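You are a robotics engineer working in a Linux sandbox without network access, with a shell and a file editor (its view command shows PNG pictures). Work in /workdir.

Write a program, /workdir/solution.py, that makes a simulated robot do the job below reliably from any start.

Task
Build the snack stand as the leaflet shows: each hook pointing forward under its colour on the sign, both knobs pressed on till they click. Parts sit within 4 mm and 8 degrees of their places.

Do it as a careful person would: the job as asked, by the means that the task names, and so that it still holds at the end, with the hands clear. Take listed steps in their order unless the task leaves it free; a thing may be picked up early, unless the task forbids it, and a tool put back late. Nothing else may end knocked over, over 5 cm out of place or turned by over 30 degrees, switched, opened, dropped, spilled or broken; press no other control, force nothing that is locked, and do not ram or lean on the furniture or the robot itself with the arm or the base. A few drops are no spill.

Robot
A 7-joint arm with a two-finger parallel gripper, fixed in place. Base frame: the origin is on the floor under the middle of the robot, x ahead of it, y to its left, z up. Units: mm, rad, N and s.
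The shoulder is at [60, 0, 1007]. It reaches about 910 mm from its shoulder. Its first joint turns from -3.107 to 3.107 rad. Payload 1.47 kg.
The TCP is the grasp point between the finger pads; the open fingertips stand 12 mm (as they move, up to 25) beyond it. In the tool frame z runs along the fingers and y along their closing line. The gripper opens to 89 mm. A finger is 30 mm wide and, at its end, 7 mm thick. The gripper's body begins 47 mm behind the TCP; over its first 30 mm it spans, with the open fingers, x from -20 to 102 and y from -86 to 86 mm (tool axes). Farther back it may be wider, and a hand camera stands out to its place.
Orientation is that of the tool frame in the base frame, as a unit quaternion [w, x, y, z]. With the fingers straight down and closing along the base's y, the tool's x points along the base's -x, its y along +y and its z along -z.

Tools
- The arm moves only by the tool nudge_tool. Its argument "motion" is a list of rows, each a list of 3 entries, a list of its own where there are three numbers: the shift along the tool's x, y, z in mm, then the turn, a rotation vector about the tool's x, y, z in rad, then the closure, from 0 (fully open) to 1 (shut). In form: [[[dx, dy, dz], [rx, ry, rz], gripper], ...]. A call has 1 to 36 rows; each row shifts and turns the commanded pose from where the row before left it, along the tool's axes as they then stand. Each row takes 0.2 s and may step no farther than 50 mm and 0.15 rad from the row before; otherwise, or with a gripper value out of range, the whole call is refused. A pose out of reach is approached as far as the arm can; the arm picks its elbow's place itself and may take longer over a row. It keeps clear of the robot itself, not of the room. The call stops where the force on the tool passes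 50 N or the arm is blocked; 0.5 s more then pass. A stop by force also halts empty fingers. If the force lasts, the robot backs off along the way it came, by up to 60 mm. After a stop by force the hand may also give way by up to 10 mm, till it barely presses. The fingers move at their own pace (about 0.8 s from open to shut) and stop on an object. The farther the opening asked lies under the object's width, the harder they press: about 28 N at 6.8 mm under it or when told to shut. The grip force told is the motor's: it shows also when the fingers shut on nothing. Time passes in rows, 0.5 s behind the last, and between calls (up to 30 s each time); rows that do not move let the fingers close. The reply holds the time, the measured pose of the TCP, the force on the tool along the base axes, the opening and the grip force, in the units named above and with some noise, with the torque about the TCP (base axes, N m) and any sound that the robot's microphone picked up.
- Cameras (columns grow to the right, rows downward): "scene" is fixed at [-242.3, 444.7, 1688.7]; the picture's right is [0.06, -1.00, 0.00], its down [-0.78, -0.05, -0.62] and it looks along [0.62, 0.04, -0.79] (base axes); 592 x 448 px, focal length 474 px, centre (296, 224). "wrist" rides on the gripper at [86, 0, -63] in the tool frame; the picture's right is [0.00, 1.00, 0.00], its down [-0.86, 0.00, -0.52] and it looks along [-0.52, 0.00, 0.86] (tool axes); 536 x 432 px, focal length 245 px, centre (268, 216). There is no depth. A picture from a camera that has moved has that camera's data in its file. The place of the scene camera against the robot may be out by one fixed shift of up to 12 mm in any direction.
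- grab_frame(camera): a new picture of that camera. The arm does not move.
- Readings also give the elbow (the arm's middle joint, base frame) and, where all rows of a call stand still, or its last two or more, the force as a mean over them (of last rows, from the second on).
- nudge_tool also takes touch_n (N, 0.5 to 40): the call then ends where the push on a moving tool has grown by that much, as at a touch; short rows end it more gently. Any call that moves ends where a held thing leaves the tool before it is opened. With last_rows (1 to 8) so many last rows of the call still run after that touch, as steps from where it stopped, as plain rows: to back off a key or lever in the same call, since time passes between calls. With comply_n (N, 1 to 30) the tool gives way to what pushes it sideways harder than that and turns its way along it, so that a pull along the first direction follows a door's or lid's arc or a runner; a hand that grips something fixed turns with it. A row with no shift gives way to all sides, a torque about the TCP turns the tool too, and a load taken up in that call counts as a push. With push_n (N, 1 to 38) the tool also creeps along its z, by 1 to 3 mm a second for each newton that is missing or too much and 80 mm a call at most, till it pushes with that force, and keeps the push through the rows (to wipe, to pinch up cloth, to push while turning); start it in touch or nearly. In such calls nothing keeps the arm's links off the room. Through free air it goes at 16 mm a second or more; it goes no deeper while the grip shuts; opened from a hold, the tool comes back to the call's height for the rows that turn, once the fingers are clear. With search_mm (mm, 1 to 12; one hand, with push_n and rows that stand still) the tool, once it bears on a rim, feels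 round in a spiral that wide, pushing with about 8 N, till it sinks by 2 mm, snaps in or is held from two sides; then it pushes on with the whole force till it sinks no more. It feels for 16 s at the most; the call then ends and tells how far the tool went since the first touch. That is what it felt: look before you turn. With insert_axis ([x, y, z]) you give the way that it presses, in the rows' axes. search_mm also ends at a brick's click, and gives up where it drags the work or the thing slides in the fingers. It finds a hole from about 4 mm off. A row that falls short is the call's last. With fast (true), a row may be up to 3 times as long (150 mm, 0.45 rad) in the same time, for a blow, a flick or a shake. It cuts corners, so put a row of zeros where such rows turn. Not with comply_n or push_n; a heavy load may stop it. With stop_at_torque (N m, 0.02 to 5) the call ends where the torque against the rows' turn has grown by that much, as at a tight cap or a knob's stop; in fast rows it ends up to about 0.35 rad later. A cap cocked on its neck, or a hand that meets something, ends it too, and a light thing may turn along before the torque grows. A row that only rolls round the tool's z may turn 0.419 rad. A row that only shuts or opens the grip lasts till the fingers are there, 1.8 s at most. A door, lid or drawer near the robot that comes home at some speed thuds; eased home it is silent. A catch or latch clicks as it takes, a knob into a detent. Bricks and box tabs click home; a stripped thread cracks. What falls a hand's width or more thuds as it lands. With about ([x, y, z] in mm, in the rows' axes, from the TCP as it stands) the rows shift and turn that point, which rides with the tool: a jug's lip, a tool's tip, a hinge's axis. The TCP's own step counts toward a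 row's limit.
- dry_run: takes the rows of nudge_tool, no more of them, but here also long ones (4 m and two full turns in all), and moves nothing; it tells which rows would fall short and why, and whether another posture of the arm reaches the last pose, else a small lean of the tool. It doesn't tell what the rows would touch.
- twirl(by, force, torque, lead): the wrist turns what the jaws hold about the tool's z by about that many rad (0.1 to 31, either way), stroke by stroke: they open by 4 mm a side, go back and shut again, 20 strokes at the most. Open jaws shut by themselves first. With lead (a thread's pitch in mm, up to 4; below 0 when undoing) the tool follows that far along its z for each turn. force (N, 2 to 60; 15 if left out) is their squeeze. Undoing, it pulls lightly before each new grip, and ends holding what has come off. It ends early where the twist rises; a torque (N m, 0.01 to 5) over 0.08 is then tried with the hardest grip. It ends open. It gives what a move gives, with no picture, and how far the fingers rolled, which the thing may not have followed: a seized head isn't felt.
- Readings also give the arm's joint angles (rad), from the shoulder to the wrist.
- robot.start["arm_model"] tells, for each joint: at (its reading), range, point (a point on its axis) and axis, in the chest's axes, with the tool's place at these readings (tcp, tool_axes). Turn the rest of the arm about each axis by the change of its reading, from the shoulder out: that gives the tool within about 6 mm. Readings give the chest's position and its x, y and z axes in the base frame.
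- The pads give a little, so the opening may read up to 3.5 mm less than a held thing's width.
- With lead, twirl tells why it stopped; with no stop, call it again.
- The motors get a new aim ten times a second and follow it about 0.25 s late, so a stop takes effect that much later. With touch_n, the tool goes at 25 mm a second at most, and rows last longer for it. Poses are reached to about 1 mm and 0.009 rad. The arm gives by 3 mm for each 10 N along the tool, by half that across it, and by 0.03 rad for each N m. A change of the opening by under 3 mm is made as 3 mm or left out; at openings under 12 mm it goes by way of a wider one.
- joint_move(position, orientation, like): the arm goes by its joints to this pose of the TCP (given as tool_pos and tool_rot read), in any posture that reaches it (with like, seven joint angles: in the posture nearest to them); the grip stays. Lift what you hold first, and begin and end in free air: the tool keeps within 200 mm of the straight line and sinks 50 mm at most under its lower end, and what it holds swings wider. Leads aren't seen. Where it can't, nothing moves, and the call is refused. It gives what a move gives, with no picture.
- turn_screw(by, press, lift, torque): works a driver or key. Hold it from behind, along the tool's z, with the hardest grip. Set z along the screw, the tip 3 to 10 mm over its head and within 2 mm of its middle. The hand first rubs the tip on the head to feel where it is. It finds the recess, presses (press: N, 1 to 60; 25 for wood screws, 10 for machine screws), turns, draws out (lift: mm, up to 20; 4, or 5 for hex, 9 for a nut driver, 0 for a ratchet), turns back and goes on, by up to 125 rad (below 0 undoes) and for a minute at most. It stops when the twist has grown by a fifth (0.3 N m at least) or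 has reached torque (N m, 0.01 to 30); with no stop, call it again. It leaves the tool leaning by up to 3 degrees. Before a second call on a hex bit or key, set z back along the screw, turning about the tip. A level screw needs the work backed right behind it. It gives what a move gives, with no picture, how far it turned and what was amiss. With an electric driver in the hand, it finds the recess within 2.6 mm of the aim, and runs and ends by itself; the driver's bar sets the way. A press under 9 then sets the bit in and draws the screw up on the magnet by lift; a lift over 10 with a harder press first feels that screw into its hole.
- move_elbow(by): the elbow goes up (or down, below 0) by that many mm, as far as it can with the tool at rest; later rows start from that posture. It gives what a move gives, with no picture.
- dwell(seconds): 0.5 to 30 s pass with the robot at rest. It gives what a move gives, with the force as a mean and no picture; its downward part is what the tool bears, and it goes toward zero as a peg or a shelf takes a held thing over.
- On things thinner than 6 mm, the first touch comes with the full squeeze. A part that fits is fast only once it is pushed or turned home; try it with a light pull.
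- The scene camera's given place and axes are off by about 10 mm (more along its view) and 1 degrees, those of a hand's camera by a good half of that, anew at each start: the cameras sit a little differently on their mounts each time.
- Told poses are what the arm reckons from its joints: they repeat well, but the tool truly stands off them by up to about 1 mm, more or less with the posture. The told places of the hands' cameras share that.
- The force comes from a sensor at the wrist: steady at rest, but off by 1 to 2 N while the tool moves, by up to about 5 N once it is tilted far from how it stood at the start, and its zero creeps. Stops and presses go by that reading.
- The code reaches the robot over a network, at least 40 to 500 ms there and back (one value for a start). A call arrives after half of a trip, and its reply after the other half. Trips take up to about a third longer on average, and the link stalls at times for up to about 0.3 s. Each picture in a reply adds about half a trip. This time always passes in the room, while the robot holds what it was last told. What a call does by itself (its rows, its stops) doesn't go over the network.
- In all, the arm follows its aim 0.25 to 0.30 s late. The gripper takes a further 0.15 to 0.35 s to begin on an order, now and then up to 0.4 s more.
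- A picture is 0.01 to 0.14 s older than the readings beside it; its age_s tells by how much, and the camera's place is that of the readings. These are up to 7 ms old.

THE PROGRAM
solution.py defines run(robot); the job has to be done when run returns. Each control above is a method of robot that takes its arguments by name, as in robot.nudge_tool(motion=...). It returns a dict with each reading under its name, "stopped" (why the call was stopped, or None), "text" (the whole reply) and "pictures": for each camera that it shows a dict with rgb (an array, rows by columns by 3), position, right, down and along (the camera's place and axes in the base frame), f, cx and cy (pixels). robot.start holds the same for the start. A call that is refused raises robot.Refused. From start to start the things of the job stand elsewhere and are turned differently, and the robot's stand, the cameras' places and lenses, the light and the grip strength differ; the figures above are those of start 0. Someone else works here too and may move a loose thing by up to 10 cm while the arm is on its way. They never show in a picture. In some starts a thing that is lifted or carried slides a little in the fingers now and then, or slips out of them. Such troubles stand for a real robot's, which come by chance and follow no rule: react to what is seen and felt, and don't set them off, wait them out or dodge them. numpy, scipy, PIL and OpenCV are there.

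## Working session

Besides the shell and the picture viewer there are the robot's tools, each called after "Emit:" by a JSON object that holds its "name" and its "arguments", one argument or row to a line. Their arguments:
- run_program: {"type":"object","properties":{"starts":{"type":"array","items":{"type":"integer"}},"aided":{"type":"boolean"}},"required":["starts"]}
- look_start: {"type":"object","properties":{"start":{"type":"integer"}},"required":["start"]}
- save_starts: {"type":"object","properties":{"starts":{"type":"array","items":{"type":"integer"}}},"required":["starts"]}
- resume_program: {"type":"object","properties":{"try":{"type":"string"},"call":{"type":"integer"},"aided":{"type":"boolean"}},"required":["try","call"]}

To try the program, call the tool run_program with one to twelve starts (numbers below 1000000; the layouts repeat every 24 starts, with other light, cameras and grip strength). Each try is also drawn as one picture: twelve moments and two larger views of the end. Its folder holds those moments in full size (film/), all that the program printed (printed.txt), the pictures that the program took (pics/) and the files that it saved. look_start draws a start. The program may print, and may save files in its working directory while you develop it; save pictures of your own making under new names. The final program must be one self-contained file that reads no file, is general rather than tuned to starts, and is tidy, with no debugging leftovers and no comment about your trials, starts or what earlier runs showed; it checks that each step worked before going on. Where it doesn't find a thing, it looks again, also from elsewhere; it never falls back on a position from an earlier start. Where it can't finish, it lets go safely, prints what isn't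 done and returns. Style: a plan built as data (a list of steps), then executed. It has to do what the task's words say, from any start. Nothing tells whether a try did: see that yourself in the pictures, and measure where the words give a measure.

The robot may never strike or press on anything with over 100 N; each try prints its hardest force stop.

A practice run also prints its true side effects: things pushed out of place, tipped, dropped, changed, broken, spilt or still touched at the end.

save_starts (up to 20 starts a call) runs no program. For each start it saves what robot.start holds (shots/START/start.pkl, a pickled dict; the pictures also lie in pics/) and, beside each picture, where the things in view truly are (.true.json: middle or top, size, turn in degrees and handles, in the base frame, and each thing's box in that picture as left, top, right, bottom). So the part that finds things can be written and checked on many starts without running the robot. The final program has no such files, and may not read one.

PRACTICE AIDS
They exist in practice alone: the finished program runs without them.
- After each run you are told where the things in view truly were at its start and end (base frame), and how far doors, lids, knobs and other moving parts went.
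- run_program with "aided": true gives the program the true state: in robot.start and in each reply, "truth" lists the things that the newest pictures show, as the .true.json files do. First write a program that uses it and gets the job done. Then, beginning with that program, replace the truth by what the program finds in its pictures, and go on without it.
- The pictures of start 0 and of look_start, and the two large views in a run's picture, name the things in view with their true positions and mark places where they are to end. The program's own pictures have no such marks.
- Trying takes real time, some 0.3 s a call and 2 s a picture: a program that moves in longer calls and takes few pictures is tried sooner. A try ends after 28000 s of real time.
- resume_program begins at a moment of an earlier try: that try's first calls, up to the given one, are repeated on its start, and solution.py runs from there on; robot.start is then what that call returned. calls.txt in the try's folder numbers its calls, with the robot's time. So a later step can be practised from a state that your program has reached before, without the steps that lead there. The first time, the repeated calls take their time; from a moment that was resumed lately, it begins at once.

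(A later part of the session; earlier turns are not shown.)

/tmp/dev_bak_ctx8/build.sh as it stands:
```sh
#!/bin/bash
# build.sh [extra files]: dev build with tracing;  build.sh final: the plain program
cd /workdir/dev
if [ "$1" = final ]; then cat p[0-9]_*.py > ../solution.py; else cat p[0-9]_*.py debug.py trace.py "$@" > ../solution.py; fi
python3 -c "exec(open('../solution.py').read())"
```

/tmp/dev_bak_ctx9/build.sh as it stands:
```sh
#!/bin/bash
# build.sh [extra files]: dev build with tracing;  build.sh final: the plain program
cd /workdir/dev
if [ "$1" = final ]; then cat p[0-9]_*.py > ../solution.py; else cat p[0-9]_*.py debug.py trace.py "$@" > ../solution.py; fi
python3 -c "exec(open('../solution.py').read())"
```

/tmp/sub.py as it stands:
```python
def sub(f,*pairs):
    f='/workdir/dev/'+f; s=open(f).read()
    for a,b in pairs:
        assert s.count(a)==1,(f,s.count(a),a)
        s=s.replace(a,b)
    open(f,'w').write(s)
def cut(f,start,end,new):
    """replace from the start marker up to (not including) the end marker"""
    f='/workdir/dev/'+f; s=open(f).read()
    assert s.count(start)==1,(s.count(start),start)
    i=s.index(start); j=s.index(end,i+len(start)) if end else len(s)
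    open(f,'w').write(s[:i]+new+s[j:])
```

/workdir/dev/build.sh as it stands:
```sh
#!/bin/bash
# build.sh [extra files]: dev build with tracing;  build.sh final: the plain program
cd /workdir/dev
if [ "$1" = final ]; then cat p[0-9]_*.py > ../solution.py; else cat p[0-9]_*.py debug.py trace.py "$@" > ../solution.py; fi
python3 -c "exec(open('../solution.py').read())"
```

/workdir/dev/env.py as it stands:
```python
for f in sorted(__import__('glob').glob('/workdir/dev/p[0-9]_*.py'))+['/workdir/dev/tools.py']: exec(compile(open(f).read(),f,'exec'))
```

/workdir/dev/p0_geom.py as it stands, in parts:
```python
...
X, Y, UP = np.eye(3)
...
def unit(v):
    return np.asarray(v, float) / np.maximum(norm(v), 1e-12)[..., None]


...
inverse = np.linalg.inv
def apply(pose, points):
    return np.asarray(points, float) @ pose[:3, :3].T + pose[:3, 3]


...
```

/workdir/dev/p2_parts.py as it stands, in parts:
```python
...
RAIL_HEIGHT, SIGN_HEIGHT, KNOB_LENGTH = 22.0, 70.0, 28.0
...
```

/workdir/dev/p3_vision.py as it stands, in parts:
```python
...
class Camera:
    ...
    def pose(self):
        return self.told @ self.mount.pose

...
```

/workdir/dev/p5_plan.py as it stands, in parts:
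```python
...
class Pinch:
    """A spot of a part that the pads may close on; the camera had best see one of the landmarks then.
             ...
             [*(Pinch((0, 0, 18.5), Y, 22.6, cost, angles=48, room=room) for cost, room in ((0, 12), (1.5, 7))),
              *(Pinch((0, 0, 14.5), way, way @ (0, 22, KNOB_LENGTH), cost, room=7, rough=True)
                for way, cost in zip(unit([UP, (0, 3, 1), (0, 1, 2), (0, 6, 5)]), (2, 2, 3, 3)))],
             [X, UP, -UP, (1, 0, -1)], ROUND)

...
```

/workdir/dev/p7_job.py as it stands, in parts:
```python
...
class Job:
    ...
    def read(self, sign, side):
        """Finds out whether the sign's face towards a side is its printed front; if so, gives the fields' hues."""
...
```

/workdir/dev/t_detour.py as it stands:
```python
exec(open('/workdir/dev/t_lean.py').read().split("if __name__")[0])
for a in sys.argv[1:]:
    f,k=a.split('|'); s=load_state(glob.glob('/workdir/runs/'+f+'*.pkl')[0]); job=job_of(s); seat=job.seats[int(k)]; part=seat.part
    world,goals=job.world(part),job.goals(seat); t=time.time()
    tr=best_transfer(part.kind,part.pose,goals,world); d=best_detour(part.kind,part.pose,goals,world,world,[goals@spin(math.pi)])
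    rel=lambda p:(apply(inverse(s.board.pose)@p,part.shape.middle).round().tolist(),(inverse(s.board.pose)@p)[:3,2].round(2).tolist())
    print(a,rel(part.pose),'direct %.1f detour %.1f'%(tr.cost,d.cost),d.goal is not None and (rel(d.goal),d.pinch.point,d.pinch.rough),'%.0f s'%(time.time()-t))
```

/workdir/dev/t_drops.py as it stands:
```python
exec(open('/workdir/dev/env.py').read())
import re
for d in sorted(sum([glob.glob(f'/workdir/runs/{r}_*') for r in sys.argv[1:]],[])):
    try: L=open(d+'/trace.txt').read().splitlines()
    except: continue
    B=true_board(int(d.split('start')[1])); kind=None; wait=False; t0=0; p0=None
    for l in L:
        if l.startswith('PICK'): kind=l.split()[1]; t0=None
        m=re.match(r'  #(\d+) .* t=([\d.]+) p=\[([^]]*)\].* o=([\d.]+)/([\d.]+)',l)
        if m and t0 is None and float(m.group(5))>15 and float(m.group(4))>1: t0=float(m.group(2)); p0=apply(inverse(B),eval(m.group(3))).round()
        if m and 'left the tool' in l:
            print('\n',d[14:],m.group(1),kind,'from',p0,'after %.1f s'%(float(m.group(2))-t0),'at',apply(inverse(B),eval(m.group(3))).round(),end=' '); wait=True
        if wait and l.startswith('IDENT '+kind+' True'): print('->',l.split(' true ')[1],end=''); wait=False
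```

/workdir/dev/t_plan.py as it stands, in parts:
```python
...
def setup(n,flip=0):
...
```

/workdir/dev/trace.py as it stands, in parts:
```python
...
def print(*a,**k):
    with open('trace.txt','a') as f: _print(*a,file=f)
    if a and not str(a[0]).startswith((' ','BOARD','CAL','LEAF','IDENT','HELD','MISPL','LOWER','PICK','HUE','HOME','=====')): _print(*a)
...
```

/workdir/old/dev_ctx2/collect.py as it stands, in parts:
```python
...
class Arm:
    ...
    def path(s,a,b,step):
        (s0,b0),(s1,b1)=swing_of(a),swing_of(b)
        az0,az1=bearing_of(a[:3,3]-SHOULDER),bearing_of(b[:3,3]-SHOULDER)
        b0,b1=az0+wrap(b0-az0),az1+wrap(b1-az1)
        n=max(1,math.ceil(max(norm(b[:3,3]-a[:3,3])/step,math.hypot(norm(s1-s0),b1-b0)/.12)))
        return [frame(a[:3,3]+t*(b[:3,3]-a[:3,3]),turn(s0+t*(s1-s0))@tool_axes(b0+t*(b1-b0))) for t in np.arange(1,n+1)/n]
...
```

```bash
cd /workdir/dev; cat > /tmp/e12.py <<'EOF'
exec(open('/tmp/sub.py').read())
sub('p5_plan.py',
('''              *(Pinch((0, 0, 14.5), way, way @ (0, 22, KNOB_LENGTH), cost, room=7, rough=True)
                for way, cost in zip(unit([UP, (0, 3, 1), (0, 1, 2), (0, 6, 5)]), (2, 2, 3, 3)))],
''','''              *(Pinch((0, 0, 14.5), way, abs(way) @ (0, 22, KNOB_LENGTH), cost, room=7, rough=True)
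                for skew, cost in ((0, 2), (3, 2), (-3, 2), (0.5, 3), (-0.5, 3), (1.2, 3), (-1.2, 3))
                for way in [unit((0, skew, 1))])],
'''))
EOF
python3 /tmp/e12.py; OMP_NUM_THREADS=1 python3 t_detour.py "025_start27/s766_ident|8"; cat t_fall.py | head -60
```

```text
025_start27/s766_ident|8 ([228.0, -6.0, 11.0], [-0.63, 0.76, 0.17]) direct inf detour 7.6 (([-0.0, -80.0, 14.0], [-0.63, 0.76, 0.17]), (0, 0, 14.5), True) 7 s
"""t_fall.py seed count kinds...: can the planner recover parts from random fallen poses?"""
exec(open('/workdir/dev/t_plan.py').read().split("if __name__")[0])
import time,pickle
def case(seed,name):
    r=np.random.default_rng(seed); n=int(r.choice([0,1,2,5,6,7,12,17,22,23]))
    B,fixed,parts,seats=setup(n)
    ks=[k for k,(kind,_) in enumerate(parts) if kind.name==name]; k=int(r.choice(ks)); kind,p=parts[k]
    start=apply(inverse(B),p.middle)
    for (_,q),s in zip(parts[:k],seats): q.pose=B@frame(s)
    W=World(B,B,fixed+[q for _,q in parts if q is not p])
    while True:
        at=start+r.random()*(np.array(seats[k])+[0,-30,0]-start); sp={'post':90,'rail':40,'sign':50,'hook':55,'knob':90}[name]
        at=np.r_[at[:2]+sp*r.normal(size=2),0]
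        if at[1]<-170 or at[1]>240 or abs(at[0])>520: continue
        rest=kind.rests[r.integers(len(kind.rests))]
        if name=='sign': rest=kind.rests[r.integers(1,3)]
        if name=='knob' and r.random()<.5: rest=kind.rests[0]
        pose=W.grounded(kind.shape,B@frame(at)@spin(r.random()*7)@rest)
        ps=W.propped(kind.shape,pose)
        if ps and (ps[0] is pose and kind.shape.hull.gaps(pose,W.things)[0]>-1 or ps[0] is not pose and name!='knob' and norm(rotvec(inverse(pose)@ps[0]))<.45): break
    return n,B,kind,ps[0],np.concatenate([B@frame(np.add(seats[k],h*UP))@kind.twins for h in sorted({0,dict(sign=25,post=18,rail=18).get(name,0)})]),W,ps[0] is not pose
if __name__=='__main__':
  for seed in range(int(sys.argv[1]),int(sys.argv[1])+int(sys.argv[2])):
    for name in sys.argv[3:]:
        n,B,kind,pose,goals,W,lean=case(seed,name); t=time.time(); txt=f"{name} seed {seed} n={n} at {apply(inverse(B),apply(pose,kind.shape.middle)).round().tolist()} up {pose[2,:3].round(2).tolist()} {'lean' if lean else ''}:"
        for hop in range(6):
            tr=best_transfer(kind,pose,goals,W)
            if tr.cost>AWKWARD:
                d=best_detour(kind,pose,goals,W,W,[goals@spin(math.pi)])
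                if d.cost<tr.cost: txt+=f" via({d.cost:.0f},{d.pinch.point},{'R' if d.pinch.rough else ''})"; pose=d.goal; continue
            txt+=' NOGRIP' if tr.goal is None else f' ok {tr.cost:.1f}'; break
        else: txt+=' LOOP'
        print(txt,f'{time.time()-t:.0f}s',flush=True)
```

```bash
cd /workdir/dev; ./build.sh inject.py; python3 -c "import ast;ast.parse(open('/workdir/solution.py').read())"; df -h /workdir | tail -1; du -sh /workdir/runs
```

```text
/dev/vda        252G  7.7G   74G  10% /
6.2G	/workdir/runs
```

Emit:
{"name": "run_program", "arguments": {
  "starts": [25,26,27,28,36,38,43,47],
  "aided": true
}}

```text
start 25: the program ran to its end; ended at 1490 s after 735 calls; force stops 0; side effects: none; picture: runs/027_start25/film.png
truly, at the start (base frame, mm): stand post middle [668.0, 315.0, 880.0], turned -45.0 degrees; stand post middle [732.0, 251.0, 880.0], turned -45.0 degrees; packet hook middle [671.0, 120.0, 778.0], turned -45.0 degrees; packet hook middle [558.0, 233.0, 778.0], turned -45.0 degrees; packet hook middle [614.0, 176.0, 778.0], turned -45.0 degrees; hook rail middle [124.0, 586.0, 760.0], turned 137.0 degrees; snack sign middle [262.0, 651.0, 784.0], turned -45.0 degrees; end knob middle [325.0, 300.0, 760.0], turned -129.0 degrees; end knob middle [396.0, 255.0, 760.0], turned -150.0 degrees; grey work board middle [428.0, 400.0, 761.0], turned -45.0 degrees; stand foot middle [468.0, 440.0, 768.0], turned -45.0 degrees
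truly, at the end (base frame, mm): stand post middle [410.0, 559.0, 886.0], turned -15.0 degrees; stand post middle [587.0, 382.0, 886.0], turned -29.0 degrees; packet hook middle [410.0, 494.0, 931.0], turned -45.0 degrees; packet hook middle [466.0, 437.0, 931.0], turned -45.0 degrees; packet hook middle [521.0, 382.0, 931.0], turned -45.0 degrees; hook rail middle [499.0, 470.0, 926.0], turned -45.0 degrees; snack sign middle [498.0, 470.0, 972.0], turned -45.0 degrees; end knob middle [586.0, 382.0, 1022.0], turned 25.0 degrees; end knob middle [410.0, 559.0, 1022.0], turned 164.0 degrees; grey work board middle [428.0, 400.0, 761.0], turned -45.0 degrees; stand foot middle [468.0, 440.0, 768.0], turned -45.0 degrees
truly, parts that move: left curtain slides from 0 (shut) to 806 (open) mm: 644.6 at the start, 644.6 to 644.6 on the way, 644.6 at the end
fit the rail: INJECTED drop
fit the left hook: INJECTED drop
fit the left hook: INJECTED drop
fit the right hook: INJECTED drop
fit the sign: INJECTED drop
fit the left knob: INJECTED drop
the stand is built

start 26: the program ran to its end; ended at 457 s after 164 calls; force stops 0; side effects: none; picture: runs/027_start26/film.png
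truly, at the start (base frame, mm): stand post middle [545.0, -300.0, 880.0], turned -90.0 degrees; stand post middle [545.0, -390.0, 880.0], turned -90.0 degrees; packet hook middle [409.0, -440.0, 778.0], turned -90.0 degrees; packet hook middle [409.0, -280.0, 778.0], turned -90.0 degrees; packet hook middle [409.0, -360.0, 778.0], turned -90.0 degrees; hook rail middle [312.0, 268.0, 760.0], turned 94.0 degrees; snack sign middle [495.0, 225.0, 784.0], turned -90.0 degrees; end knob middle [311.0, 2.0, 760.0], turned 5.0 degrees; end knob middle [276.0, -258.0, 760.0], turned 148.0 degrees; stand foot middle [492.0, -70.0, 768.0], turned -90.0 degrees; grey work board middle [435.0, -70.0, 761.0], turned -90.0 degrees
truly, at the end (base frame, mm): stand post middle [576.0, -141.0, 757.0], turned -179.0 degrees; stand post middle [545.0, -390.0, 880.0], turned -90.0 degrees; packet hook middle [409.0, -440.0, 778.0], turned -90.0 degrees; packet hook middle [409.0, -280.0, 778.0], turned -90.0 degrees; packet hook middle [409.0, -360.0, 778.0], turned -90.0 degrees; hook rail middle [312.0, 268.0, 760.0], turned 94.0 degrees; snack sign middle [495.0, 225.0, 784.0], turned -90.0 degrees; end knob middle [311.0, 0.0, 761.0], turned -84.0 degrees; end knob middle [318.0, -179.0, 761.0], turned 36.0 degrees; grey work board middle [435.0, -70.0, 761.0], turned -90.0 degrees; stand foot middle [492.0, -70.0, 768.0], turned -90.0 degrees
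truly, parts that move: left curtain slides from 0 (shut) to 806 (open) mm: 644.6 at the start, 644.6 to 644.6 on the way, 644.6 at the end
secure the knobs: INJECTED drop
fit the left post: INJECTED drop
fit the left post: no grip on the post
fit the left post: no grip on the post
fit the left post: no grip on the post
fit the left post: no grip on the post
fit the left post: no grip on the post
fit the left post: no grip on the post
not done: fit the left post, fit the right post, fit the rail, fit the left hook, fit the middle hook, fit the right hook, check the hooks, fit the sign, fit the left knob, press the left knob on, fit the right knob, press the right knob on, check the stand

start 27: the program ran to its end; ended at 185 s after 78 calls; force stops 0; side effects: none; picture: runs/027_start27/film.png
truly, at the start (base frame, mm): stand post middle [633.0, 279.0, 880.0], turned -45.0 degrees; stand post middle [696.0, 216.0, 880.0], turned -45.0 degrees; packet hook middle [636.0, 84.0, 778.0], turned -45.0 degrees; packet hook middle [523.0, 197.0, 778.0], turned -45.0 degrees; packet hook middle [579.0, 141.0, 778.0], turned -45.0 degrees; hook rail middle [225.0, 669.0, 760.0], turned -43.0 degrees; snack sign middle [226.0, 615.0, 784.0], turned -45.0 degrees; end knob middle [405.0, 201.0, 760.0], turned -22.0 degrees; end knob middle [391.0, 256.0, 760.0], turned -105.0 degrees; grey work board middle [392.0, 364.0, 761.0], turned -45.0 degrees
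truly, at the end (base frame, mm): stand post middle [329.0, 480.0, 763.0], turned -125.0 degrees; stand post middle [696.0, 216.0, 880.0], turned -45.0 degrees; packet hook middle [636.0, 84.0, 778.0], turned -45.0 degrees; packet hook middle [523.0, 197.0, 778.0], turned -45.0 degrees; packet hook middle [579.0, 141.0, 778.0], turned -45.0 degrees; hook rail middle [225.0, 669.0, 760.0], turned -43.0 degrees; snack sign middle [226.0, 615.0, 784.0], turned -45.0 degrees; end knob middle [406.0, 203.0, 761.0], turned 66.0 degrees; end knob middle [393.0, 256.0, 761.0], turned -16.0 degrees; stand foot middle [433.0, 405.0, 768.0], turned -45.0 degrees; grey work board middle [392.0, 364.0, 761.0], turned -45.0 degrees; stand leaflet middle [339.0, 792.0, 873.0], turned -45.0 degrees; left curtain middle [775.0, 601.0, 1174.0], slid to 644.6 (shut 0.0, open 806.0)
truly, parts that move: left curtain slides from 0 (shut) to 806 (open) mm: 644.6 at the start, 644.6 to 644.6 on the way, 644.6 at the end
fit the left post: INJECTED drop
Traceback (most recent call last):
  File "solution.py", line 2031, in run
    try: _run(Spy(robot))
         ~~~~^^^^^^^^^^^^
  File "solution.py", line 1951, in run
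    undone = execute(Job(robot, seats), make_plan(seats))
  File "solution.py", line 1937, in execute
    job.regroup()
    ~~~~~~~~~~~^^
  File "solution.py", line 1861, in regroup
    self.locate(part)
    ~~~~~~~~~~~^^^^^^
  File "solution.py", line 1548, in locate
    if part.pose is not None and self.identify(part):
                                 ~~~~~~~~~~~~~^^^^^^
  File "solution.py", line 1991, in g
    r=f(self,*a,**k)
  File "solution.py", line 1535, in identify
    share = self.likeliest(part, views, [part.pose, *self.leanings(part, views, area)], 0.03)
                                                     ~~~~~~~~~~~~~^^^^^^^^^^^^^^^^^^^
  File "solution.py", line 1991, in g
    r=f(self,*a,**k)
  File "solution.py", line 1486, in leanings
    self.refit(trial, views, 5)
    ~~~~~~~~~~^^^^^^^^^^^^^^^^^
  File "solution.py", line 1992, in g
    if after: after(self,r,*a,**k)
              ~~~~~^^^^^^^^^^^^^^^
  File "solution.py", line 2002, in <lambda>
    _wrap(Job,'refit',lambda j,r,p,v,*a:print('      refit',p.kind.name,'%.2f/%d'%r,_rel(j,p.pose)))
                                                            ^^^^^^
AttributeError: 'Body' object has no attribute 'kind'

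start 28: the program ran to its end; ended at 1102 s after 484 calls; force stops 0; side effects: none; picture: runs/027_start28/film.png
truly, at the start (base frame, mm): stand post middle [668.0, 315.0, 880.0], turned -45.0 degrees; stand post middle [732.0, 251.0, 880.0], turned -45.0 degrees; packet hook middle [671.0, 120.0, 778.0], turned -45.0 degrees; packet hook middle [558.0, 233.0, 778.0], turned -45.0 degrees; packet hook middle [615.0, 176.0, 778.0], turned -45.0 degrees; hook rail middle [198.0, 610.0, 760.0], turned 147.0 degrees; snack sign middle [262.0, 651.0, 784.0], turned -45.0 degrees; end knob middle [343.0, 298.0, 760.0], turned 7.0 degrees; end knob middle [386.0, 257.0, 760.0], turned 93.0 degrees; grey work board middle [428.0, 400.0, 761.0], turned -45.0 degrees; stand foot middle [468.0, 440.0, 768.0], turned -45.0 degrees
truly, at the end (base frame, mm): stand post middle [410.0, 558.0, 886.0], turned -19.0 degrees; stand post middle [587.0, 382.0, 886.0], turned -29.0 degrees; packet hook middle [411.0, 492.0, 932.0], turned -45.0 degrees; packet hook middle [464.0, 439.0, 932.0], turned -45.0 degrees; packet hook middle [519.0, 384.0, 932.0], turned -45.0 degrees; hook rail middle [498.0, 470.0, 926.0], turned 135.0 degrees; snack sign middle [248.0, 639.0, 775.0], turned -45.0 degrees; end knob middle [343.0, 300.0, 761.0], turned 96.0 degrees; end knob middle [388.0, 257.0, 761.0], turned 5.0 degrees; grey work board middle [428.0, 400.0, 761.0], turned -45.0 degrees; stand foot middle [468.0, 440.0, 768.0], turned -45.0 degrees; stand leaflet middle [374.0, 827.0, 873.0], turned -45.0 degrees
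truly, parts that move: left curtain slides from 0 (shut) to 806 (open) mm: 644.6 at the start, 644.6 to 644.6 on the way, 644.6 at the end
fit the left post: INJECTED drop
fit the rail: INJECTED drop
fit the left hook: INJECTED drop
fit the right hook: INJECTED drop
fit the sign: INJECTED drop
Traceback (most recent call last):
  File "solution.py", line 2031, in run
    try: _run(Spy(robot))
         ~~~~^^^^^^^^^^^^
  File "solution.py", line 1951, in run
    undone = execute(Job(robot, seats), make_plan(seats))
  File "solution.py", line 1937, in execute
    job.regroup()
    ~~~~~~~~~~~^^
  File "solution.py", line 1861, in regroup
    self.locate(part)
    ~~~~~~~~~~~^^^^^^
  File "solution.py", line 1548, in locate
    if part.pose is not None and self.identify(part):
                                 ~~~~~~~~~~~~~^^^^^^
  File "solution.py", line 1991, in g
    r=f(self,*a,**k)
  File "solution.py", line 1535, in identify
    share = self.likeliest(part, views, [part.pose, *self.leanings(part, views, area)], 0.03)
                                                     ~~~~~~~~~~~~~^^^^^^^^^^^^^^^^^^^
  File "solution.py", line 1991, in g
    r=f(self,*a,**k)
  File "solution.py", line 1486, in leanings
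    self.refit(trial, views, 5)
    ~~~~~~~~~~^^^^^^^^^^^^^^^^^
  File "solution.py", line 1992, in g
    if after: after(self,r,*a,**k)
              ~~~~~^^^^^^^^^^^^^^^
  File "solution.py", line 2002, in <lambda>
    _wrap(Job,'refit',lambda j,r,p,v,*a:print('      refit',p.kind.name,'%.2f/%d'%r,_rel(j,p.pose)))
                                                            ^^^^^^
AttributeError: 'Body' object has no attribute 'kind'

start 36: the program ran to its end; ended at 910 s after 390 calls; force stops 0; side effects: stand knob on the floor; picture: runs/027_start36/film.png
truly, at the start (base frame, mm): stand post middle [595.0, -250.0, 880.0], turned -90.0 degrees; stand post middle [595.0, -340.0, 880.0], turned -90.0 degrees; packet hook middle [459.0, -390.0, 778.0], turned -90.0 degrees; packet hook middle [459.0, -230.0, 778.0], turned -90.0 degrees; packet hook middle [459.0, -310.0, 778.0], turned -90.0 degrees; hook rail middle [360.0, 303.0, 760.0], turned -105.0 degrees; snack sign middle [545.0, 275.0, 784.0], turned -90.0 degrees; end knob middle [333.0, 97.0, 760.0], turned -107.0 degrees; end knob middle [352.0, -61.0, 760.0], turned 161.0 degrees
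truly, at the end (base frame, mm): stand post middle [595.0, -250.0, 880.0], turned -90.0 degrees; stand post middle [595.0, -340.0, 880.0], turned -90.0 degrees; packet hook middle [459.0, -390.0, 778.0], turned -90.0 degrees; packet hook middle [459.0, -230.0, 778.0], turned -90.0 degrees; packet hook middle [459.0, -310.0, 778.0], turned -90.0 degrees; hook rail middle [360.0, 303.0, 760.0], turned -105.0 degrees; snack sign middle [545.0, 275.0, 784.0], turned -90.0 degrees; end knob middle [265.0, -13.0, 14.0], turned -58.0 degrees; end knob middle [353.0, -59.0, 760.0], turned 71.0 degrees; grey work board middle [485.0, -20.0, 761.0], turned -90.0 degrees; stand foot middle [543.0, -20.0, 768.0], turned -90.0 degrees
truly, parts that move: left curtain slides from 0 (shut) to 806 (open) mm: 644.6 at the start, 644.6 to 644.6 on the way, 644.6 at the end
secure the knobs: INJECTED drop
secure the knobs: a knob is not found
secure the knobs: a knob is not found
read the sign: a knob is not found
read the sign: a knob is not found
read the sign: a knob is not found
not done: secure the knobs, read the sign, fit the left post, fit the right post, fit the rail, fit the left hook, fit the middle hook, fit the right hook, check the hooks, fit the sign, fit the left knob, press the left knob on, fit the right knob, press the right knob on, check the stand

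start 38: the program ran to its end; ended at 292 s after 111 calls; force stops 0; side effects: none; picture: runs/027_start38/film.png
truly, at the start (base frame, mm): stand post middle [704.0, 279.0, 880.0], turned -45.0 degrees; stand post middle [767.0, 216.0, 880.0], turned -45.0 degrees; packet hook middle [706.0, 84.0, 778.0], turned -45.0 degrees; packet hook middle [593.0, 197.0, 778.0], turned -45.0 degrees; packet hook middle [650.0, 141.0, 778.0], turned -45.0 degrees; hook rail middle [197.0, 629.0, 760.0], turned -55.0 degrees; snack sign middle [297.0, 615.0, 784.0], turned -45.0 degrees; end knob middle [448.0, 159.0, 760.0], turned 153.0 degrees; end knob middle [282.0, 394.0, 760.0], turned 163.0 degrees; grey work board middle [463.0, 364.0, 761.0], turned -45.0 degrees; stand foot middle [504.0, 405.0, 768.0], turned -45.0 degrees
truly, at the end (base frame, mm): stand post middle [299.0, 564.0, 769.0], turned 49.0 degrees; stand post middle [767.0, 216.0, 880.0], turned -45.0 degrees; packet hook middle [706.0, 84.0, 778.0], turned -45.0 degrees; packet hook middle [593.0, 197.0, 778.0], turned -45.0 degrees; packet hook middle [650.0, 141.0, 778.0], turned -45.0 degrees; hook rail middle [197.0, 629.0, 760.0], turned -55.0 degrees; snack sign middle [296.0, 615.0, 784.0], turned -45.0 degrees; end knob middle [406.0, 309.0, 761.0], turned -90.0 degrees; end knob middle [282.0, 397.0, 760.0], turned 75.0 degrees; stand foot middle [504.0, 405.0, 768.0], turned -45.0 degrees; grey work board middle [463.0, 364.0, 761.0], turned -45.0 degrees; stand leaflet middle [423.0, 788.0, 873.0], turned -44.0 degrees
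truly, parts that move: left curtain slides from 0 (shut) to 806 (open) mm: 644.6 at the start, 644.6 to 644.6 on the way, 644.6 at the end
fit the left post: INJECTED drop
Traceback (most recent call last):
  File "solution.py", line 2031, in run
    try: _run(Spy(robot))
         ~~~~^^^^^^^^^^^^
  File "solution.py", line 1951, in run
    undone = execute(Job(robot, seats), make_plan(seats))
  File "solution.py", line 1937, in execute
    job.regroup()
    ~~~~~~~~~~~^^
  File "solution.py", line 1861, in regroup
    self.locate(part)
    ~~~~~~~~~~~^^^^^^
  File "solution.py", line 1548, in locate
    if part.pose is not None and self.identify(part):
                                 ~~~~~~~~~~~~~^^^^^^
  File "solution.py", line 1991, in g
    r=f(self,*a,**k)
  File "solution.py", line 1535, in identify
    share = self.likeliest(part, views, [part.pose, *self.leanings(part, views, area)], 0.03)
                                                     ~~~~~~~~~~~~~^^^^^^^^^^^^^^^^^^^
  File "solution.py", line 1991, in g
    r=f(self,*a,**k)
  File "solution.py", line 1486, in leanings
    self.refit(trial, views, 5)
    ~~~~~~~~~~^^^^^^^^^^^^^^^^^
  File "solution.py", line 1992, in g
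    if after: after(self,r,*a,**k)
              ~~~~~^^^^^^^^^^^^^^^
  File "solution.py", line 2002, in <lambda>
    _wrap(Job,'refit',lambda j,r,p,v,*a:print('      refit',p.kind.name,'%.2f/%d'%r,_rel(j,p.pose)))
                                                            ^^^^^^
AttributeError: 'Body' object has no attribute 'kind'

start 43: the program ran to its end; ended at 1236 s after 532 calls; force stops 0; side effects: stand knob on the floor; picture: runs/027_start43/film.png
truly, at the start (base frame, mm): stand post middle [545.0, -150.0, 880.0], turned -90.0 degrees; stand post middle [545.0, -240.0, 880.0], turned -90.0 degrees; packet hook middle [409.0, -290.0, 778.0], turned -90.0 degrees; packet hook middle [409.0, -130.0, 778.0], turned -90.0 degrees; packet hook middle [409.0, -210.0, 778.0], turned -90.0 degrees; hook rail middle [327.0, 408.0, 760.0], turned -87.0 degrees; snack sign middle [495.0, 375.0, 784.0], turned -90.0 degrees; end knob middle [307.0, 192.0, 760.0], turned 51.0 degrees; end knob middle [291.0, -89.0, 760.0], turned 91.0 degrees; grey work board middle [435.0, 80.0, 761.0], turned -90.0 degrees; stand foot middle [493.0, 80.0, 768.0], turned -90.0 degrees
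truly, at the end (base frame, mm): stand post middle [545.0, -150.0, 880.0], turned -90.0 degrees; stand post middle [545.0, -240.0, 880.0], turned -90.0 degrees; packet hook middle [409.0, -290.0, 778.0], turned -90.0 degrees; packet hook middle [409.0, -130.0, 778.0], turned -90.0 degrees; packet hook middle [409.0, -210.0, 778.0], turned -90.0 degrees; hook rail middle [327.0, 408.0, 760.0], turned -87.0 degrees; snack sign middle [495.0, 375.0, 784.0], turned -90.0 degrees; end knob middle [307.0, 192.0, 760.0], turned 31.0 degrees; grey work board middle [435.0, 80.0, 761.0], turned -90.0 degrees; stand foot middle [493.0, 80.0, 768.0], turned -90.0 degrees
truly, parts that move: left curtain slides from 0 (shut) to 806 (open) mm: 644.6 at the start, 644.6 to 644.6 on the way, 644.6 at the end
secure the knobs: INJECTED drop
secure the knobs: a knob is not found
secure the knobs: a knob is not found
read the sign: a knob is not found
read the sign: a knob is not found
read the sign: a knob is not found
not done: secure the knobs, read the sign, fit the left post, fit the right post, fit the rail, fit the left hook, fit the middle hook, fit the right hook, check the hooks, fit the sign, fit the left knob, press the left knob on, fit the right knob, press the right knob on, check the stand

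start 47: the program ran to its end; ended at 263 s after 118 calls; force stops 0; side effects: none; picture: runs/027_start47/film.png
truly, at the start (base frame, mm): stand post middle [545.0, -100.0, 880.0], turned -90.0 degrees; stand post middle [545.0, -190.0, 880.0], turned -90.0 degrees; packet hook middle [409.0, -240.0, 778.0], turned -90.0 degrees; packet hook middle [409.0, -80.0, 778.0], turned -90.0 degrees; packet hook middle [409.0, -160.0, 778.0], turned -90.0 degrees; hook rail middle [343.0, 391.0, 760.0], turned -109.0 degrees; snack sign middle [495.0, 425.0, 784.0], turned -90.0 degrees; end knob middle [318.0, -53.0, 760.0], turned -92.0 degrees; end knob middle [324.0, 15.0, 760.0], turned 117.0 degrees; grey work board middle [435.0, 130.0, 761.0], turned -90.0 degrees; stand foot middle [493.0, 130.0, 768.0], turned -90.0 degrees
truly, at the end (base frame, mm): stand post middle [535.0, 255.0, 886.0], turned -67.0 degrees; stand post middle [532.0, -146.0, 880.0], turned -84.0 degrees; packet hook middle [409.0, -240.0, 778.0], turned -90.0 degrees; packet hook middle [409.0, -80.0, 778.0], turned -90.0 degrees; packet hook middle [409.0, -160.0, 778.0], turned -90.0 degrees; hook rail middle [343.0, 391.0, 760.0], turned -109.0 degrees; snack sign middle [495.0, 425.0, 784.0], turned -90.0 degrees; end knob middle [320.0, -53.0, 761.0], turned -4.0 degrees; end knob middle [326.0, 16.0, 761.0], turned 29.0 degrees; stand foot middle [493.0, 130.0, 768.0], turned -90.0 degrees; grey work board middle [435.0, 130.0, 761.0], turned -90.0 degrees; left curtain middle [873.0, 26.0, 1174.0], slid to 644.6 (shut 0.0, open 806.0)
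truly, parts that move: left curtain slides from 0 (shut) to 806 (open) mm: 644.6 at the start, 644.6 to 644.6 on the way, 644.6 at the end
fit the right post: INJECTED drop
Traceback (most recent call last):
  File "solution.py", line 2031, in run
    try: _run(Spy(robot))
         ~~~~^^^^^^^^^^^^
  File "solution.py", line 1951, in run
    undone = execute(Job(robot, seats), make_plan(seats))
  File "solution.py", line 1937, in execute
    job.regroup()
    ~~~~~~~~~~~^^
  File "solution.py", line 1861, in regroup
    self.locate(part)
    ~~~~~~~~~~~^^^^^^
  File "solution.py", line 1548, in locate
    if part.pose is not None and self.identify(part):
                                 ~~~~~~~~~~~~~^^^^^^
  File "solution.py", line 1991, in g
    r=f(self,*a,**k)
  File "solution.py", line 1535, in identify
    share = self.likeliest(part, views, [part.pose, *self.leanings(part, views, area)], 0.03)
                                                     ~~~~~~~~~~~~~^^^^^^^^^^^^^^^^^^^
  File "solution.py", line 1991, in g
    r=f(self,*a,**k)
  File "solution.py", line 1486, in leanings
    self.refit(trial, views, 5)
    ~~~~~~~~~~^^^^^^^^^^^^^^^^^
  File "solution.py", line 1992, in g
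    if after: after(self,r,*a,**k)
              ~~~~~^^^^^^^^^^^^^^^
  File "solution.py", line 2002, in <lambda>
    _wrap(Job,'refit',lambda j,r,p,v,*a:print('      refit',p.kind.name,'%.2f/%d'%r,_rel(j,p.pose)))
                                                            ^^^^^^
AttributeError: 'Body' object has no attribute 'kind'
```

```bash
cd /workdir/dev; sed -i "s/print('      refit',p.kind.name,/print('      refit',getattr(getattr(p,'kind',0),'name','trial'),/" trace.py; cat hist2.py; for r in 027_start43 027_start36 027_start26 027_start28 023_start10 023_start20; do echo == $r; python3 hist2.py $r "end knob" | head -14 | cut -c1-170; done
```

```text
"""hist2.py RUN name: when the truth of things of that name changes"""
import sys,glob,pickle,re,numpy as np
last={}
for f in sorted(glob.glob(f'/workdir/runs/{sys.argv[1]}/p[0-9]*.pkl'),key=lambda f:int(re.search(r'/p(\d+)',f)[1])):
    o=pickle.load(open(f,'rb'))
    for name in sys.argv[2:]:
        T=[(np.round(t['centre']).astype(int).tolist(),t['yaw']) for t in o.get('truth') or [] if t['name']==name]
        if T and (name not in last or np.abs(np.subtract(T[0][0],last[name][0][0])).max()>1): print(f[-8:-4],name,T); last[name]=T
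== 027_start43
p001 end knob [([307, 192, 760], 51.0), ([291, -89, 760], 91.0)]
== 027_start36
p001 end knob [([333, 97, 760], -107.0), ([352, -61, 760], 161.0)]
p074 end knob [([265, -13, 14], -58.0), ([353, -59, 760], 71.0)]
== 027_start26
p001 end knob [([311, 2, 760], 5.0), ([276, -258, 760], 148.0)]
p075 end knob [([311, 0, 761], -84.0), ([318, -179, 761], 36.0)]
== 027_start28
p001 end knob [([343, 298, 760], 7.0), ([386, 257, 760], 93.0)]
p085 end knob [([343, 300, 760], 96.0), ([388, 257, 760], 4.0)]
== 023_start10
p001 end knob [([435, 320, 760], -31.0), ([273, 385, 760], 115.0)]
p048 end knob [([441, 247, 761], -25.0), ([275, 386, 760], 42.0)]
p376 end knob [([553, 346, 1046], -108.0), ([410, 559, 1022], -131.0)]
p378 end knob [([587, 382, 1046], -108.0), ([410, 559, 1022], -131.0)]
p389 end knob [([586, 382, 1023], -108.0), ([410, 559, 1022], -131.0)]
== 023_start20
p001 end knob [([485, 224, 760], -152.0), ([526, 138, 760], 23.0)]
p081 end knob [([484, 226, 761], 119.0), ([525, 140, 760], 112.0)]
p392 end knob [([551, 345, 1047], -154.0), ([410, 559, 1022], 175.0)]
p394 end knob [([587, 382, 1048], -154.0), ([410, 559, 1022], 175.0)]
p404 end knob [([586, 382, 1023], -154.0), ([410, 558, 1022], 175.0)]
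```

```bash
cd /workdir/dev; cat > /tmp/k1.py <<'EOF'
import sys,glob,pickle,re,numpy as np,os
for run in sorted(os.listdir('/workdir/runs')):
    if run<'018': continue
    fs=sorted(glob.glob(f'/workdir/runs/{run}/s[0-9]*.pkl'))
    tr=f'/workdir/runs/{run}/trace.txt'
    if not os.path.exists(tr): continue
    T=open(tr).read()
    if 'read the sign' not in T or 'secure the knobs' not in T: continue
    a=T[:T.index('===== secure the knobs')]; b=T[T.index('===== secure the knobs'):T.index('===== read the sign') if '===== read the sign' in T else None]
    ks=re.findall(r'IDENT knob True .*true (\[.*?\]) yaw (\S+) tilt (\S+)',a)
    print(run,[(k[0].replace('.0',''),k[2]) for k in ks],'secured',b.count('PICK knob'))
EOF
python3 /tmp/k1.py | cut -c1-150 | sort -t_ -k2 | awk '!s[$2 $3]++' | head -50
```

```text
018_start0 [('[143, -57, 11]', '90'), ('[86, -55, 11]', '90')] secured 0
019_start1 [('[80, -125, 12]', '90'), ('[-2, -144, 12]', '90')] secured 1
019_start12 [('[40, -133, 11]', '90'), ('[-118, -152, 11]', '90')] secured 1
018_start17 [('[144, -144, 11]', '90'), ('[-86, 178, 2]', '90')] secured 1
019_start17 [('[145, -144, 12]', '90'), ('[-86, 179, 3]', '90')] secured 7
019_start18 [('[212, -120, 11]', '90'), ('[160, -150, 11]', '90')] secured 1
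018_start19 [('[-111, -128, 12]', '90'), ('[170, -144, 12]', '90')] secured 1
019_start2 [('[188, -159, 11]', '90'), ('[-72, -124, 11]', '90')] secured 1
019_start22 [('[9, -123, 12]', '90'), ('[-224, -186, 4]', '90')] secured 1
019_start23 [('[184, -118, 12]', '90'), ('[116, -112, 12]', '90')] secured 0
018_start3 [('[76, -77, 11]', '90'), ('[125, -106, 11]', '90')] secured 0
019_start4 [('[12, -131, 11]', '90'), ('[72, -129, 11]', '90')] secured 0
019_start6 [('[103, -134, 13]', '90'), ('[-100, -154, 12]', '90')] secured 1
019_start7 [('[49, -74, 11]', '90'), ('[-136, -149, 11]', '90')] secured 1Traceback (most recent call last):
  File "/tmp/k1.py", line 9, in <module>
    a=T[:T.index('===== secure the knobs')]; b=T[T.index('===== secure the knobs'):T.index('===== read the sign') if '===== read the sign' in T else None]
         ~~~~~~~^^^^^^^^^^^^^^^^^^^^^^^^^^
ValueError: substring not found
```

```bash
cd /workdir/dev; cat > /tmp/k2.py <<'EOF'
exec(open('/workdir/dev/t_plan.py').read().split("if __name__")[0])
for n in range(24):
    try:
        B,fixed,parts,seats=setup(n)
        print(n,[(apply(inverse(B),p.middle).round().astype(int).tolist(),(B[:3,:3].T@p.pose[:3,2]).round(1).tolist()[:2]) for k,p in parts if k.name=='knob'])
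    except Exception as e: print(n,e)
EOF
OMP_NUM_THREADS=1 python3 /tmp/k2.py; python3 t_drops.py 2>&1 | tail -20 | cut -c1-200
```

```text
0 [([87, -56, 11], [-0.1, 1.0]), ([144, -58, 11], [-0.2, 1.0])]
1 [([-2, -143, 11], [0.1, -1.0]), ([80, -125, 11], [-0.3, -1.0])]
2 [([-72, -124, 11], [-0.1, 1.0]), ([188, -159, 11], [-0.5, -0.8])]
3 [([124, -106, 11], [0.9, 0.4]), ([75, -78, 11], [0.5, -0.9])]
4 [([12, -132, 11], [0.6, 0.8]), ([71, -130, 11], [-0.7, 0.7])]
5 [([-4, -123, 11], [-0.8, -0.6]), ([161, -185, 5], [0.6, -0.5])]
6 [([-100, -155, 11], [-0.7, -0.7]), ([103, -135, 12], [-0.6, 0.8])]
7 [([50, -73, 11], [1.0, 0.1]), ([-135, -148, 11], [0.4, 0.9])]
8 [([97, -65, 11], [-0.3, 1.0]), ([146, -81, 11], [-0.1, 1.0])]
9 [([-140, -138, 11], [-0.5, -0.9]), ([77, -139, 11], [0.3, -1.0])]
10 [([61, -51, 11], [1.0, 0.2]), ([-99, -120, 11], [-0.9, 0.3])]
11 [([199, -111, 11], [0.9, -0.3]), ([252, -70, 11], [1.0, 0.2])]
12 [([-117, -152, 11], [1.0, -0.3]), ([41, -133, 11], [-0.3, -0.9])]
13 [([122, -108, 11], [-1.0, -0.1]), ([170, -129, 11], [0.1, 1.0])]
14 [([134, -156, 11], [-1.0, -0.3]), ([-149, -107, 11], [-0.9, -0.5])]
15 [([40, -100, 11], [0.5, -0.9]), ([-127, -113, 11], [0.8, -0.6])]
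16 [([-94, -106, 11], [0.9, -0.4]), ([145, -123, 11], [-0.4, 0.9])]
17 [([145, -144, 11], [-0.6, -0.8]), ([-85, 179, 2], [0.3, 1.0])]
18 [([159, -148, 11], [-0.8, 0.5]), ([212, -119, 11], [0.8, 0.6])]
19 [([-112, -128, 11], [-0.8, 0.6]), ([169, -144, 11], [-1.0, -0.0])]
20 [([165, -84, 11], [-0.3, -1.0]), ([254, -115, 11], [0.4, 0.9])]
21 [([105, -89, 11], [1.0, -0.1]), ([170, -89, 11], [0.1, -1.0])]
22 [([10, -123, 11], [1.0, 0.2]), ([-224, -187, 3], [-0.1, -1.0])]
23 [([183, -117, 11], [1.0, -0.0]), ([115, -111, 11], [-0.9, -0.5])]
```

```bash
cd /workdir; cat > solution.py <<'EOF'
def run(robot):
    for k in range(36):
        robot.dwell(seconds=30)
        if k % 6 == 5:
            r = robot.grab_frame(camera="scene")
            print(k, [([round(c) for c in t["centre"]], t["tilt"]) for t in r["truth"] if t["name"] == "end knob"])
EOF
```

```text
(no output)
```

Emit:
{"name": "run_program", "arguments": {
  "starts": [2,6,7,12,14,18],
  "aided": true
}}

```text
start 2: the program ran to its end; ended at 1103 s after 42 calls; force stops 0; side effects: none; picture: runs/028_start2/film.png
truly, at the start (base frame, mm): stand post middle [545.0, -300.0, 880.0], turned -90.0 degrees; stand post middle [545.0, -390.0, 880.0], turned -90.0 degrees; packet hook middle [409.0, -440.0, 778.0], turned -90.0 degrees; packet hook middle [409.0, -280.0, 778.0], turned -90.0 degrees; packet hook middle [409.0, -360.0, 778.0], turned -90.0 degrees; hook rail middle [312.0, 268.0, 760.0], turned 94.0 degrees; snack sign middle [495.0, 225.0, 784.0], turned -90.0 degrees; end knob middle [311.0, 2.0, 760.0], turned 5.0 degrees; end knob middle [276.0, -258.0, 760.0], turned 148.0 degrees; grey work board middle [435.0, -70.0, 761.0], turned -90.0 degrees; stand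 foot middle [492.0, -70.0, 768.0], turned -90.0 degrees
truly, at the end (base frame, mm): stand post middle [545.0, -300.0, 880.0], turned -90.0 degrees; stand post middle [545.0, -390.0, 880.0], turned -90.0 degrees; packet hook middle [409.0, -440.0, 778.0], turned -90.0 degrees; packet hook middle [409.0, -280.0, 778.0], turned -90.0 degrees; packet hook middle [409.0, -360.0, 778.0], turned -90.0 degrees; hook rail middle [312.0, 268.0, 760.0], turned 94.0 degrees; snack sign middle [495.0, 225.0, 784.0], turned -90.0 degrees; end knob middle [311.0, 2.0, 760.0], turned 5.0 degrees; end knob middle [276.0, -258.0, 760.0], turned 148.0 degrees; grey work board middle [435.0, -70.0, 761.0], turned -90.0 degrees; stand foot middle [492.0, -70.0, 768.0], turned -90.0 degrees
5 [([311, 2, 760], 90), ([276, -258, 760], 90)]
11 [([311, 2, 760], 90), ([276, -258, 760], 90)]
17 [([311, 2, 760], 90), ([276, -258, 760], 90)]
23 [([311, 2, 760], 90), ([276, -258, 760], 90)]
29 [([311, 2, 760], 90), ([276, -258, 760], 90)]
35 [([311, 2, 760], 90), ([276, -258, 760], 90)]

start 6: the program ran to its end; ended at 1103 s after 42 calls; force stops 0; side effects: none; picture: runs/028_start6/film.png
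truly, at the start (base frame, mm): stand post middle [633.0, 279.0, 880.0], turned -45.0 degrees; stand post middle [696.0, 216.0, 880.0], turned -45.0 degrees; packet hook middle [636.0, 84.0, 778.0], turned -45.0 degrees; packet hook middle [523.0, 197.0, 778.0], turned -45.0 degrees; packet hook middle [579.0, 141.0, 778.0], turned -45.0 degrees; hook rail middle [134.0, 523.0, 760.0], turned -45.0 degrees; snack sign middle [226.0, 615.0, 784.0], turned -45.0 degrees; end knob middle [212.0, 325.0, 760.0], turned 179.0 degrees; end knob middle [370.0, 196.0, 761.0], turned 84.0 degrees
truly, at the end (base frame, mm): stand post middle [633.0, 279.0, 880.0], turned -45.0 degrees; stand post middle [696.0, 216.0, 880.0], turned -45.0 degrees; packet hook middle [636.0, 84.0, 778.0], turned -45.0 degrees; packet hook middle [523.0, 197.0, 778.0], turned -45.0 degrees; packet hook middle [579.0, 141.0, 778.0], turned -45.0 degrees; hook rail middle [134.0, 523.0, 760.0], turned -45.0 degrees; snack sign middle [226.0, 615.0, 784.0], turned -45.0 degrees; end knob middle [212.0, 325.0, 760.0], turned 179.0 degrees; end knob middle [370.0, 196.0, 761.0], turned 84.0 degrees
5 [([212, 325, 760], 90), ([370, 196, 761], 90)]
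11 [([212, 325, 760], 90), ([370, 196, 761], 90)]
17 [([212, 325, 760], 90), ([370, 196, 761], 90)]
23 [([212, 325, 760], 90), ([370, 196, 761], 90)]
29 [([212, 325, 760], 90), ([370, 196, 761], 90)]
35 [([212, 325, 760], 90), ([370, 196, 761], 90)]

start 7: the program ran to its end; ended at 1100 s after 42 calls; force stops 0; side effects: none; picture: runs/028_start7/film.png
truly, at the start (base frame, mm): stand post middle [633.0, 279.0, 880.0], turned -45.0 degrees; stand post middle [696.0, 216.0, 880.0], turned -45.0 degrees; packet hook middle [636.0, 84.0, 778.0], turned -45.0 degrees; packet hook middle [523.0, 197.0, 778.0], turned -45.0 degrees; packet hook middle [579.0, 141.0, 778.0], turned -45.0 degrees; hook rail middle [92.0, 595.0, 760.0], turned -23.0 degrees; snack sign middle [226.0, 615.0, 784.0], turned -45.0 degrees; end knob middle [376.0, 277.0, 760.0], turned -40.0 degrees; end knob middle [192.0, 355.0, 760.0], turned 23.0 degrees; grey work board middle [392.0, 364.0, 761.0], turned -45.0 degrees; stand foot middle [433.0, 405.0, 768.0], turned -45.0 degrees
truly, at the end (base frame, mm): stand post middle [633.0, 279.0, 880.0], turned -45.0 degrees; stand post middle [696.0, 216.0, 880.0], turned -45.0 degrees; packet hook middle [636.0, 84.0, 778.0], turned -45.0 degrees; packet hook middle [523.0, 197.0, 778.0], turned -45.0 degrees; packet hook middle [579.0, 141.0, 778.0], turned -45.0 degrees; hook rail middle [92.0, 595.0, 760.0], turned -23.0 degrees; snack sign middle [226.0, 615.0, 784.0], turned -45.0 degrees; end knob middle [376.0, 277.0, 760.0], turned -40.0 degrees; end knob middle [192.0, 355.0, 760.0], turned 23.0 degrees; grey work board middle [392.0, 364.0, 761.0], turned -45.0 degrees; stand foot middle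 [433.0, 405.0, 768.0], turned -45.0 degrees
5 [([376, 277, 760], 90), ([192, 355, 760], 90)]
11 [([376, 277, 760], 90), ([192, 355, 760], 90)]
17 [([376, 277, 760], 90), ([192, 355, 760], 90)]
23 [([376, 277, 760], 90), ([192, 355, 760], 90)]
29 [([376, 277, 760], 90), ([192, 355, 760], 90)]
35 [([376, 277, 760], 90), ([192, 355, 760], 90)]

start 12: the program ran to its end; ended at 1113 s after 42 calls; force stops 0; side effects: none; picture: runs/028_start12/film.png
truly, at the start (base frame, mm): stand post middle [595.0, -250.0, 880.0], turned -90.0 degrees; stand post middle [595.0, -340.0, 880.0], turned -90.0 degrees; packet hook middle [459.0, -390.0, 778.0], turned -90.0 degrees; packet hook middle [459.0, -230.0, 778.0], turned -90.0 degrees; packet hook middle [459.0, -310.0, 778.0], turned -90.0 degrees; hook rail middle [360.0, 303.0, 760.0], turned -105.0 degrees; snack sign middle [545.0, 275.0, 784.0], turned -90.0 degrees; end knob middle [333.0, 97.0, 760.0], turned -107.0 degrees; end knob middle [352.0, -61.0, 760.0], turned 161.0 degrees; grey work board middle [485.0, -20.0, 761.0], turned -90.0 degrees; stand foot middle [543.0, -20.0, 768.0], turned -90.0 degrees
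truly, at the end (base frame, mm): stand post middle [595.0, -250.0, 880.0], turned -90.0 degrees; stand post middle [595.0, -340.0, 880.0], turned -90.0 degrees; packet hook middle [459.0, -390.0, 778.0], turned -90.0 degrees; packet hook middle [459.0, -230.0, 778.0], turned -90.0 degrees; packet hook middle [459.0, -310.0, 778.0], turned -90.0 degrees; hook rail middle [360.0, 303.0, 760.0], turned -105.0 degrees; snack sign middle [545.0, 275.0, 784.0], turned -90.0 degrees; end knob middle [333.0, 97.0, 760.0], turned -107.0 degrees; end knob middle [352.0, -61.0, 760.0], turned 161.0 degrees; grey work board middle [485.0, -20.0, 761.0], turned -90.0 degrees; stand foot middle [543.0, -20.0, 768.0], turned -90.0 degrees
5 [([333, 97, 760], 90), ([352, -61, 760], 90)]
11 [([333, 97, 760], 90), ([352, -61, 760], 90)]
17 [([333, 97, 760], 90), ([352, -61, 760], 90)]
23 [([333, 97, 760], 90), ([352, -61, 760], 90)]
29 [([333, 97, 760], 90), ([352, -61, 760], 90)]
35 [([333, 97, 760], 90), ([352, -61, 760], 90)]

start 14: the program ran to its end; ended at 1112 s after 42 calls; force stops 0; side effects: none; picture: runs/028_start14/film.png
truly, at the start (base frame, mm): stand post middle [704.0, 279.0, 880.0], turned -45.0 degrees; stand post middle [767.0, 216.0, 880.0], turned -45.0 degrees; packet hook middle [706.0, 84.0, 778.0], turned -45.0 degrees; packet hook middle [593.0, 197.0, 778.0], turned -45.0 degrees; packet hook middle [650.0, 141.0, 778.0], turned -45.0 degrees; hook rail middle [197.0, 629.0, 760.0], turned -55.0 degrees; snack sign middle [297.0, 615.0, 784.0], turned -45.0 degrees; end knob middle [448.0, 159.0, 760.0], turned 153.0 degrees; end knob middle [282.0, 394.0, 760.0], turned 163.0 degrees; grey work board middle [463.0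, 364.0, 761.0], turned -45.0 degrees
truly, at the end (base frame, mm): stand post middle [704.0, 279.0, 880.0], turned -45.0 degrees; stand post middle [767.0, 216.0, 880.0], turned -45.0 degrees; packet hook middle [706.0, 84.0, 778.0], turned -45.0 degrees; packet hook middle [593.0, 197.0, 778.0], turned -45.0 degrees; packet hook middle [650.0, 141.0, 778.0], turned -45.0 degrees; hook rail middle [197.0, 629.0, 760.0], turned -55.0 degrees; snack sign middle [297.0, 615.0, 784.0], turned -45.0 degrees; end knob middle [448.0, 159.0, 760.0], turned 153.0 degrees; end knob middle [282.0, 394.0, 760.0], turned 163.0 degrees; grey work board middle [463.0, 364.0, 761.0], turned -45.0 degrees
5 [([448, 159, 760], 90), ([282, 394, 760], 90)]
11 [([448, 159, 760], 90), ([282, 394, 760], 90)]
17 [([448, 159, 760], 90), ([282, 394, 760], 90)]
23 [([448, 159, 760], 90), ([282, 394, 760], 90)]
29 [([448, 159, 760], 90), ([282, 394, 760], 90)]
35 [([448, 159, 760], 90), ([282, 394, 760], 90)]

start 18: the program ran to its end; ended at 1116 s after 42 calls; force stops 0; side effects: none; picture: runs/028_start18/film.png
truly, at the start (base frame, mm): stand post middle [527.0, 315.0, 880.0], turned -45.0 degrees; stand post middle [590.0, 251.0, 880.0], turned -45.0 degrees; packet hook middle [530.0, 120.0, 778.0], turned -45.0 degrees; packet hook middle [417.0, 233.0, 778.0], turned -45.0 degrees; packet hook middle [473.0, 176.0, 778.0], turned -45.0 degrees; hook rail middle [-11.0, 513.0, 760.0], turned -46.0 degrees; snack sign middle [120.0, 651.0, 784.0], turned -45.0 degrees; end knob middle [294.0, 182.0, 760.0], turned 102.0 degrees; end knob middle [352.0, 166.0, 760.0], turned -9.0 degrees; grey work board middle [286.0, 400.0, 761.0], turned -45.0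 degrees; stand foot middle [327.0, 440.0, 768.0], turned -45.0 degrees
truly, at the end (base frame, mm): stand post middle [527.0, 315.0, 880.0], turned -45.0 degrees; stand post middle [590.0, 251.0, 880.0], turned -45.0 degrees; packet hook middle [530.0, 120.0, 778.0], turned -45.0 degrees; packet hook middle [417.0, 233.0, 778.0], turned -45.0 degrees; packet hook middle [473.0, 176.0, 778.0], turned -45.0 degrees; hook rail middle [-11.0, 513.0, 760.0], turned -46.0 degrees; snack sign middle [120.0, 651.0, 784.0], turned -45.0 degrees; end knob middle [294.0, 182.0, 760.0], turned 102.0 degrees; end knob middle [352.0, 166.0, 760.0], turned -9.0 degrees; grey work board middle [286.0, 400.0, 761.0], turned -45.0 degrees; stand foot middle [327.0, 440.0, 768.0], turned -45.0 degrees
5 [([294, 182, 760], 90), ([352, 166, 760], 90)]
11 [([294, 182, 760], 90), ([352, 166, 760], 90)]
17 [([294, 182, 760], 90), ([352, 166, 760], 90)]
23 [([294, 182, 760], 90), ([352, 166, 760], 90)]
29 [([294, 182, 760], 90), ([352, 166, 760], 90)]
35 [([294, 182, 760], 90), ([352, 166, 760], 90)]
```

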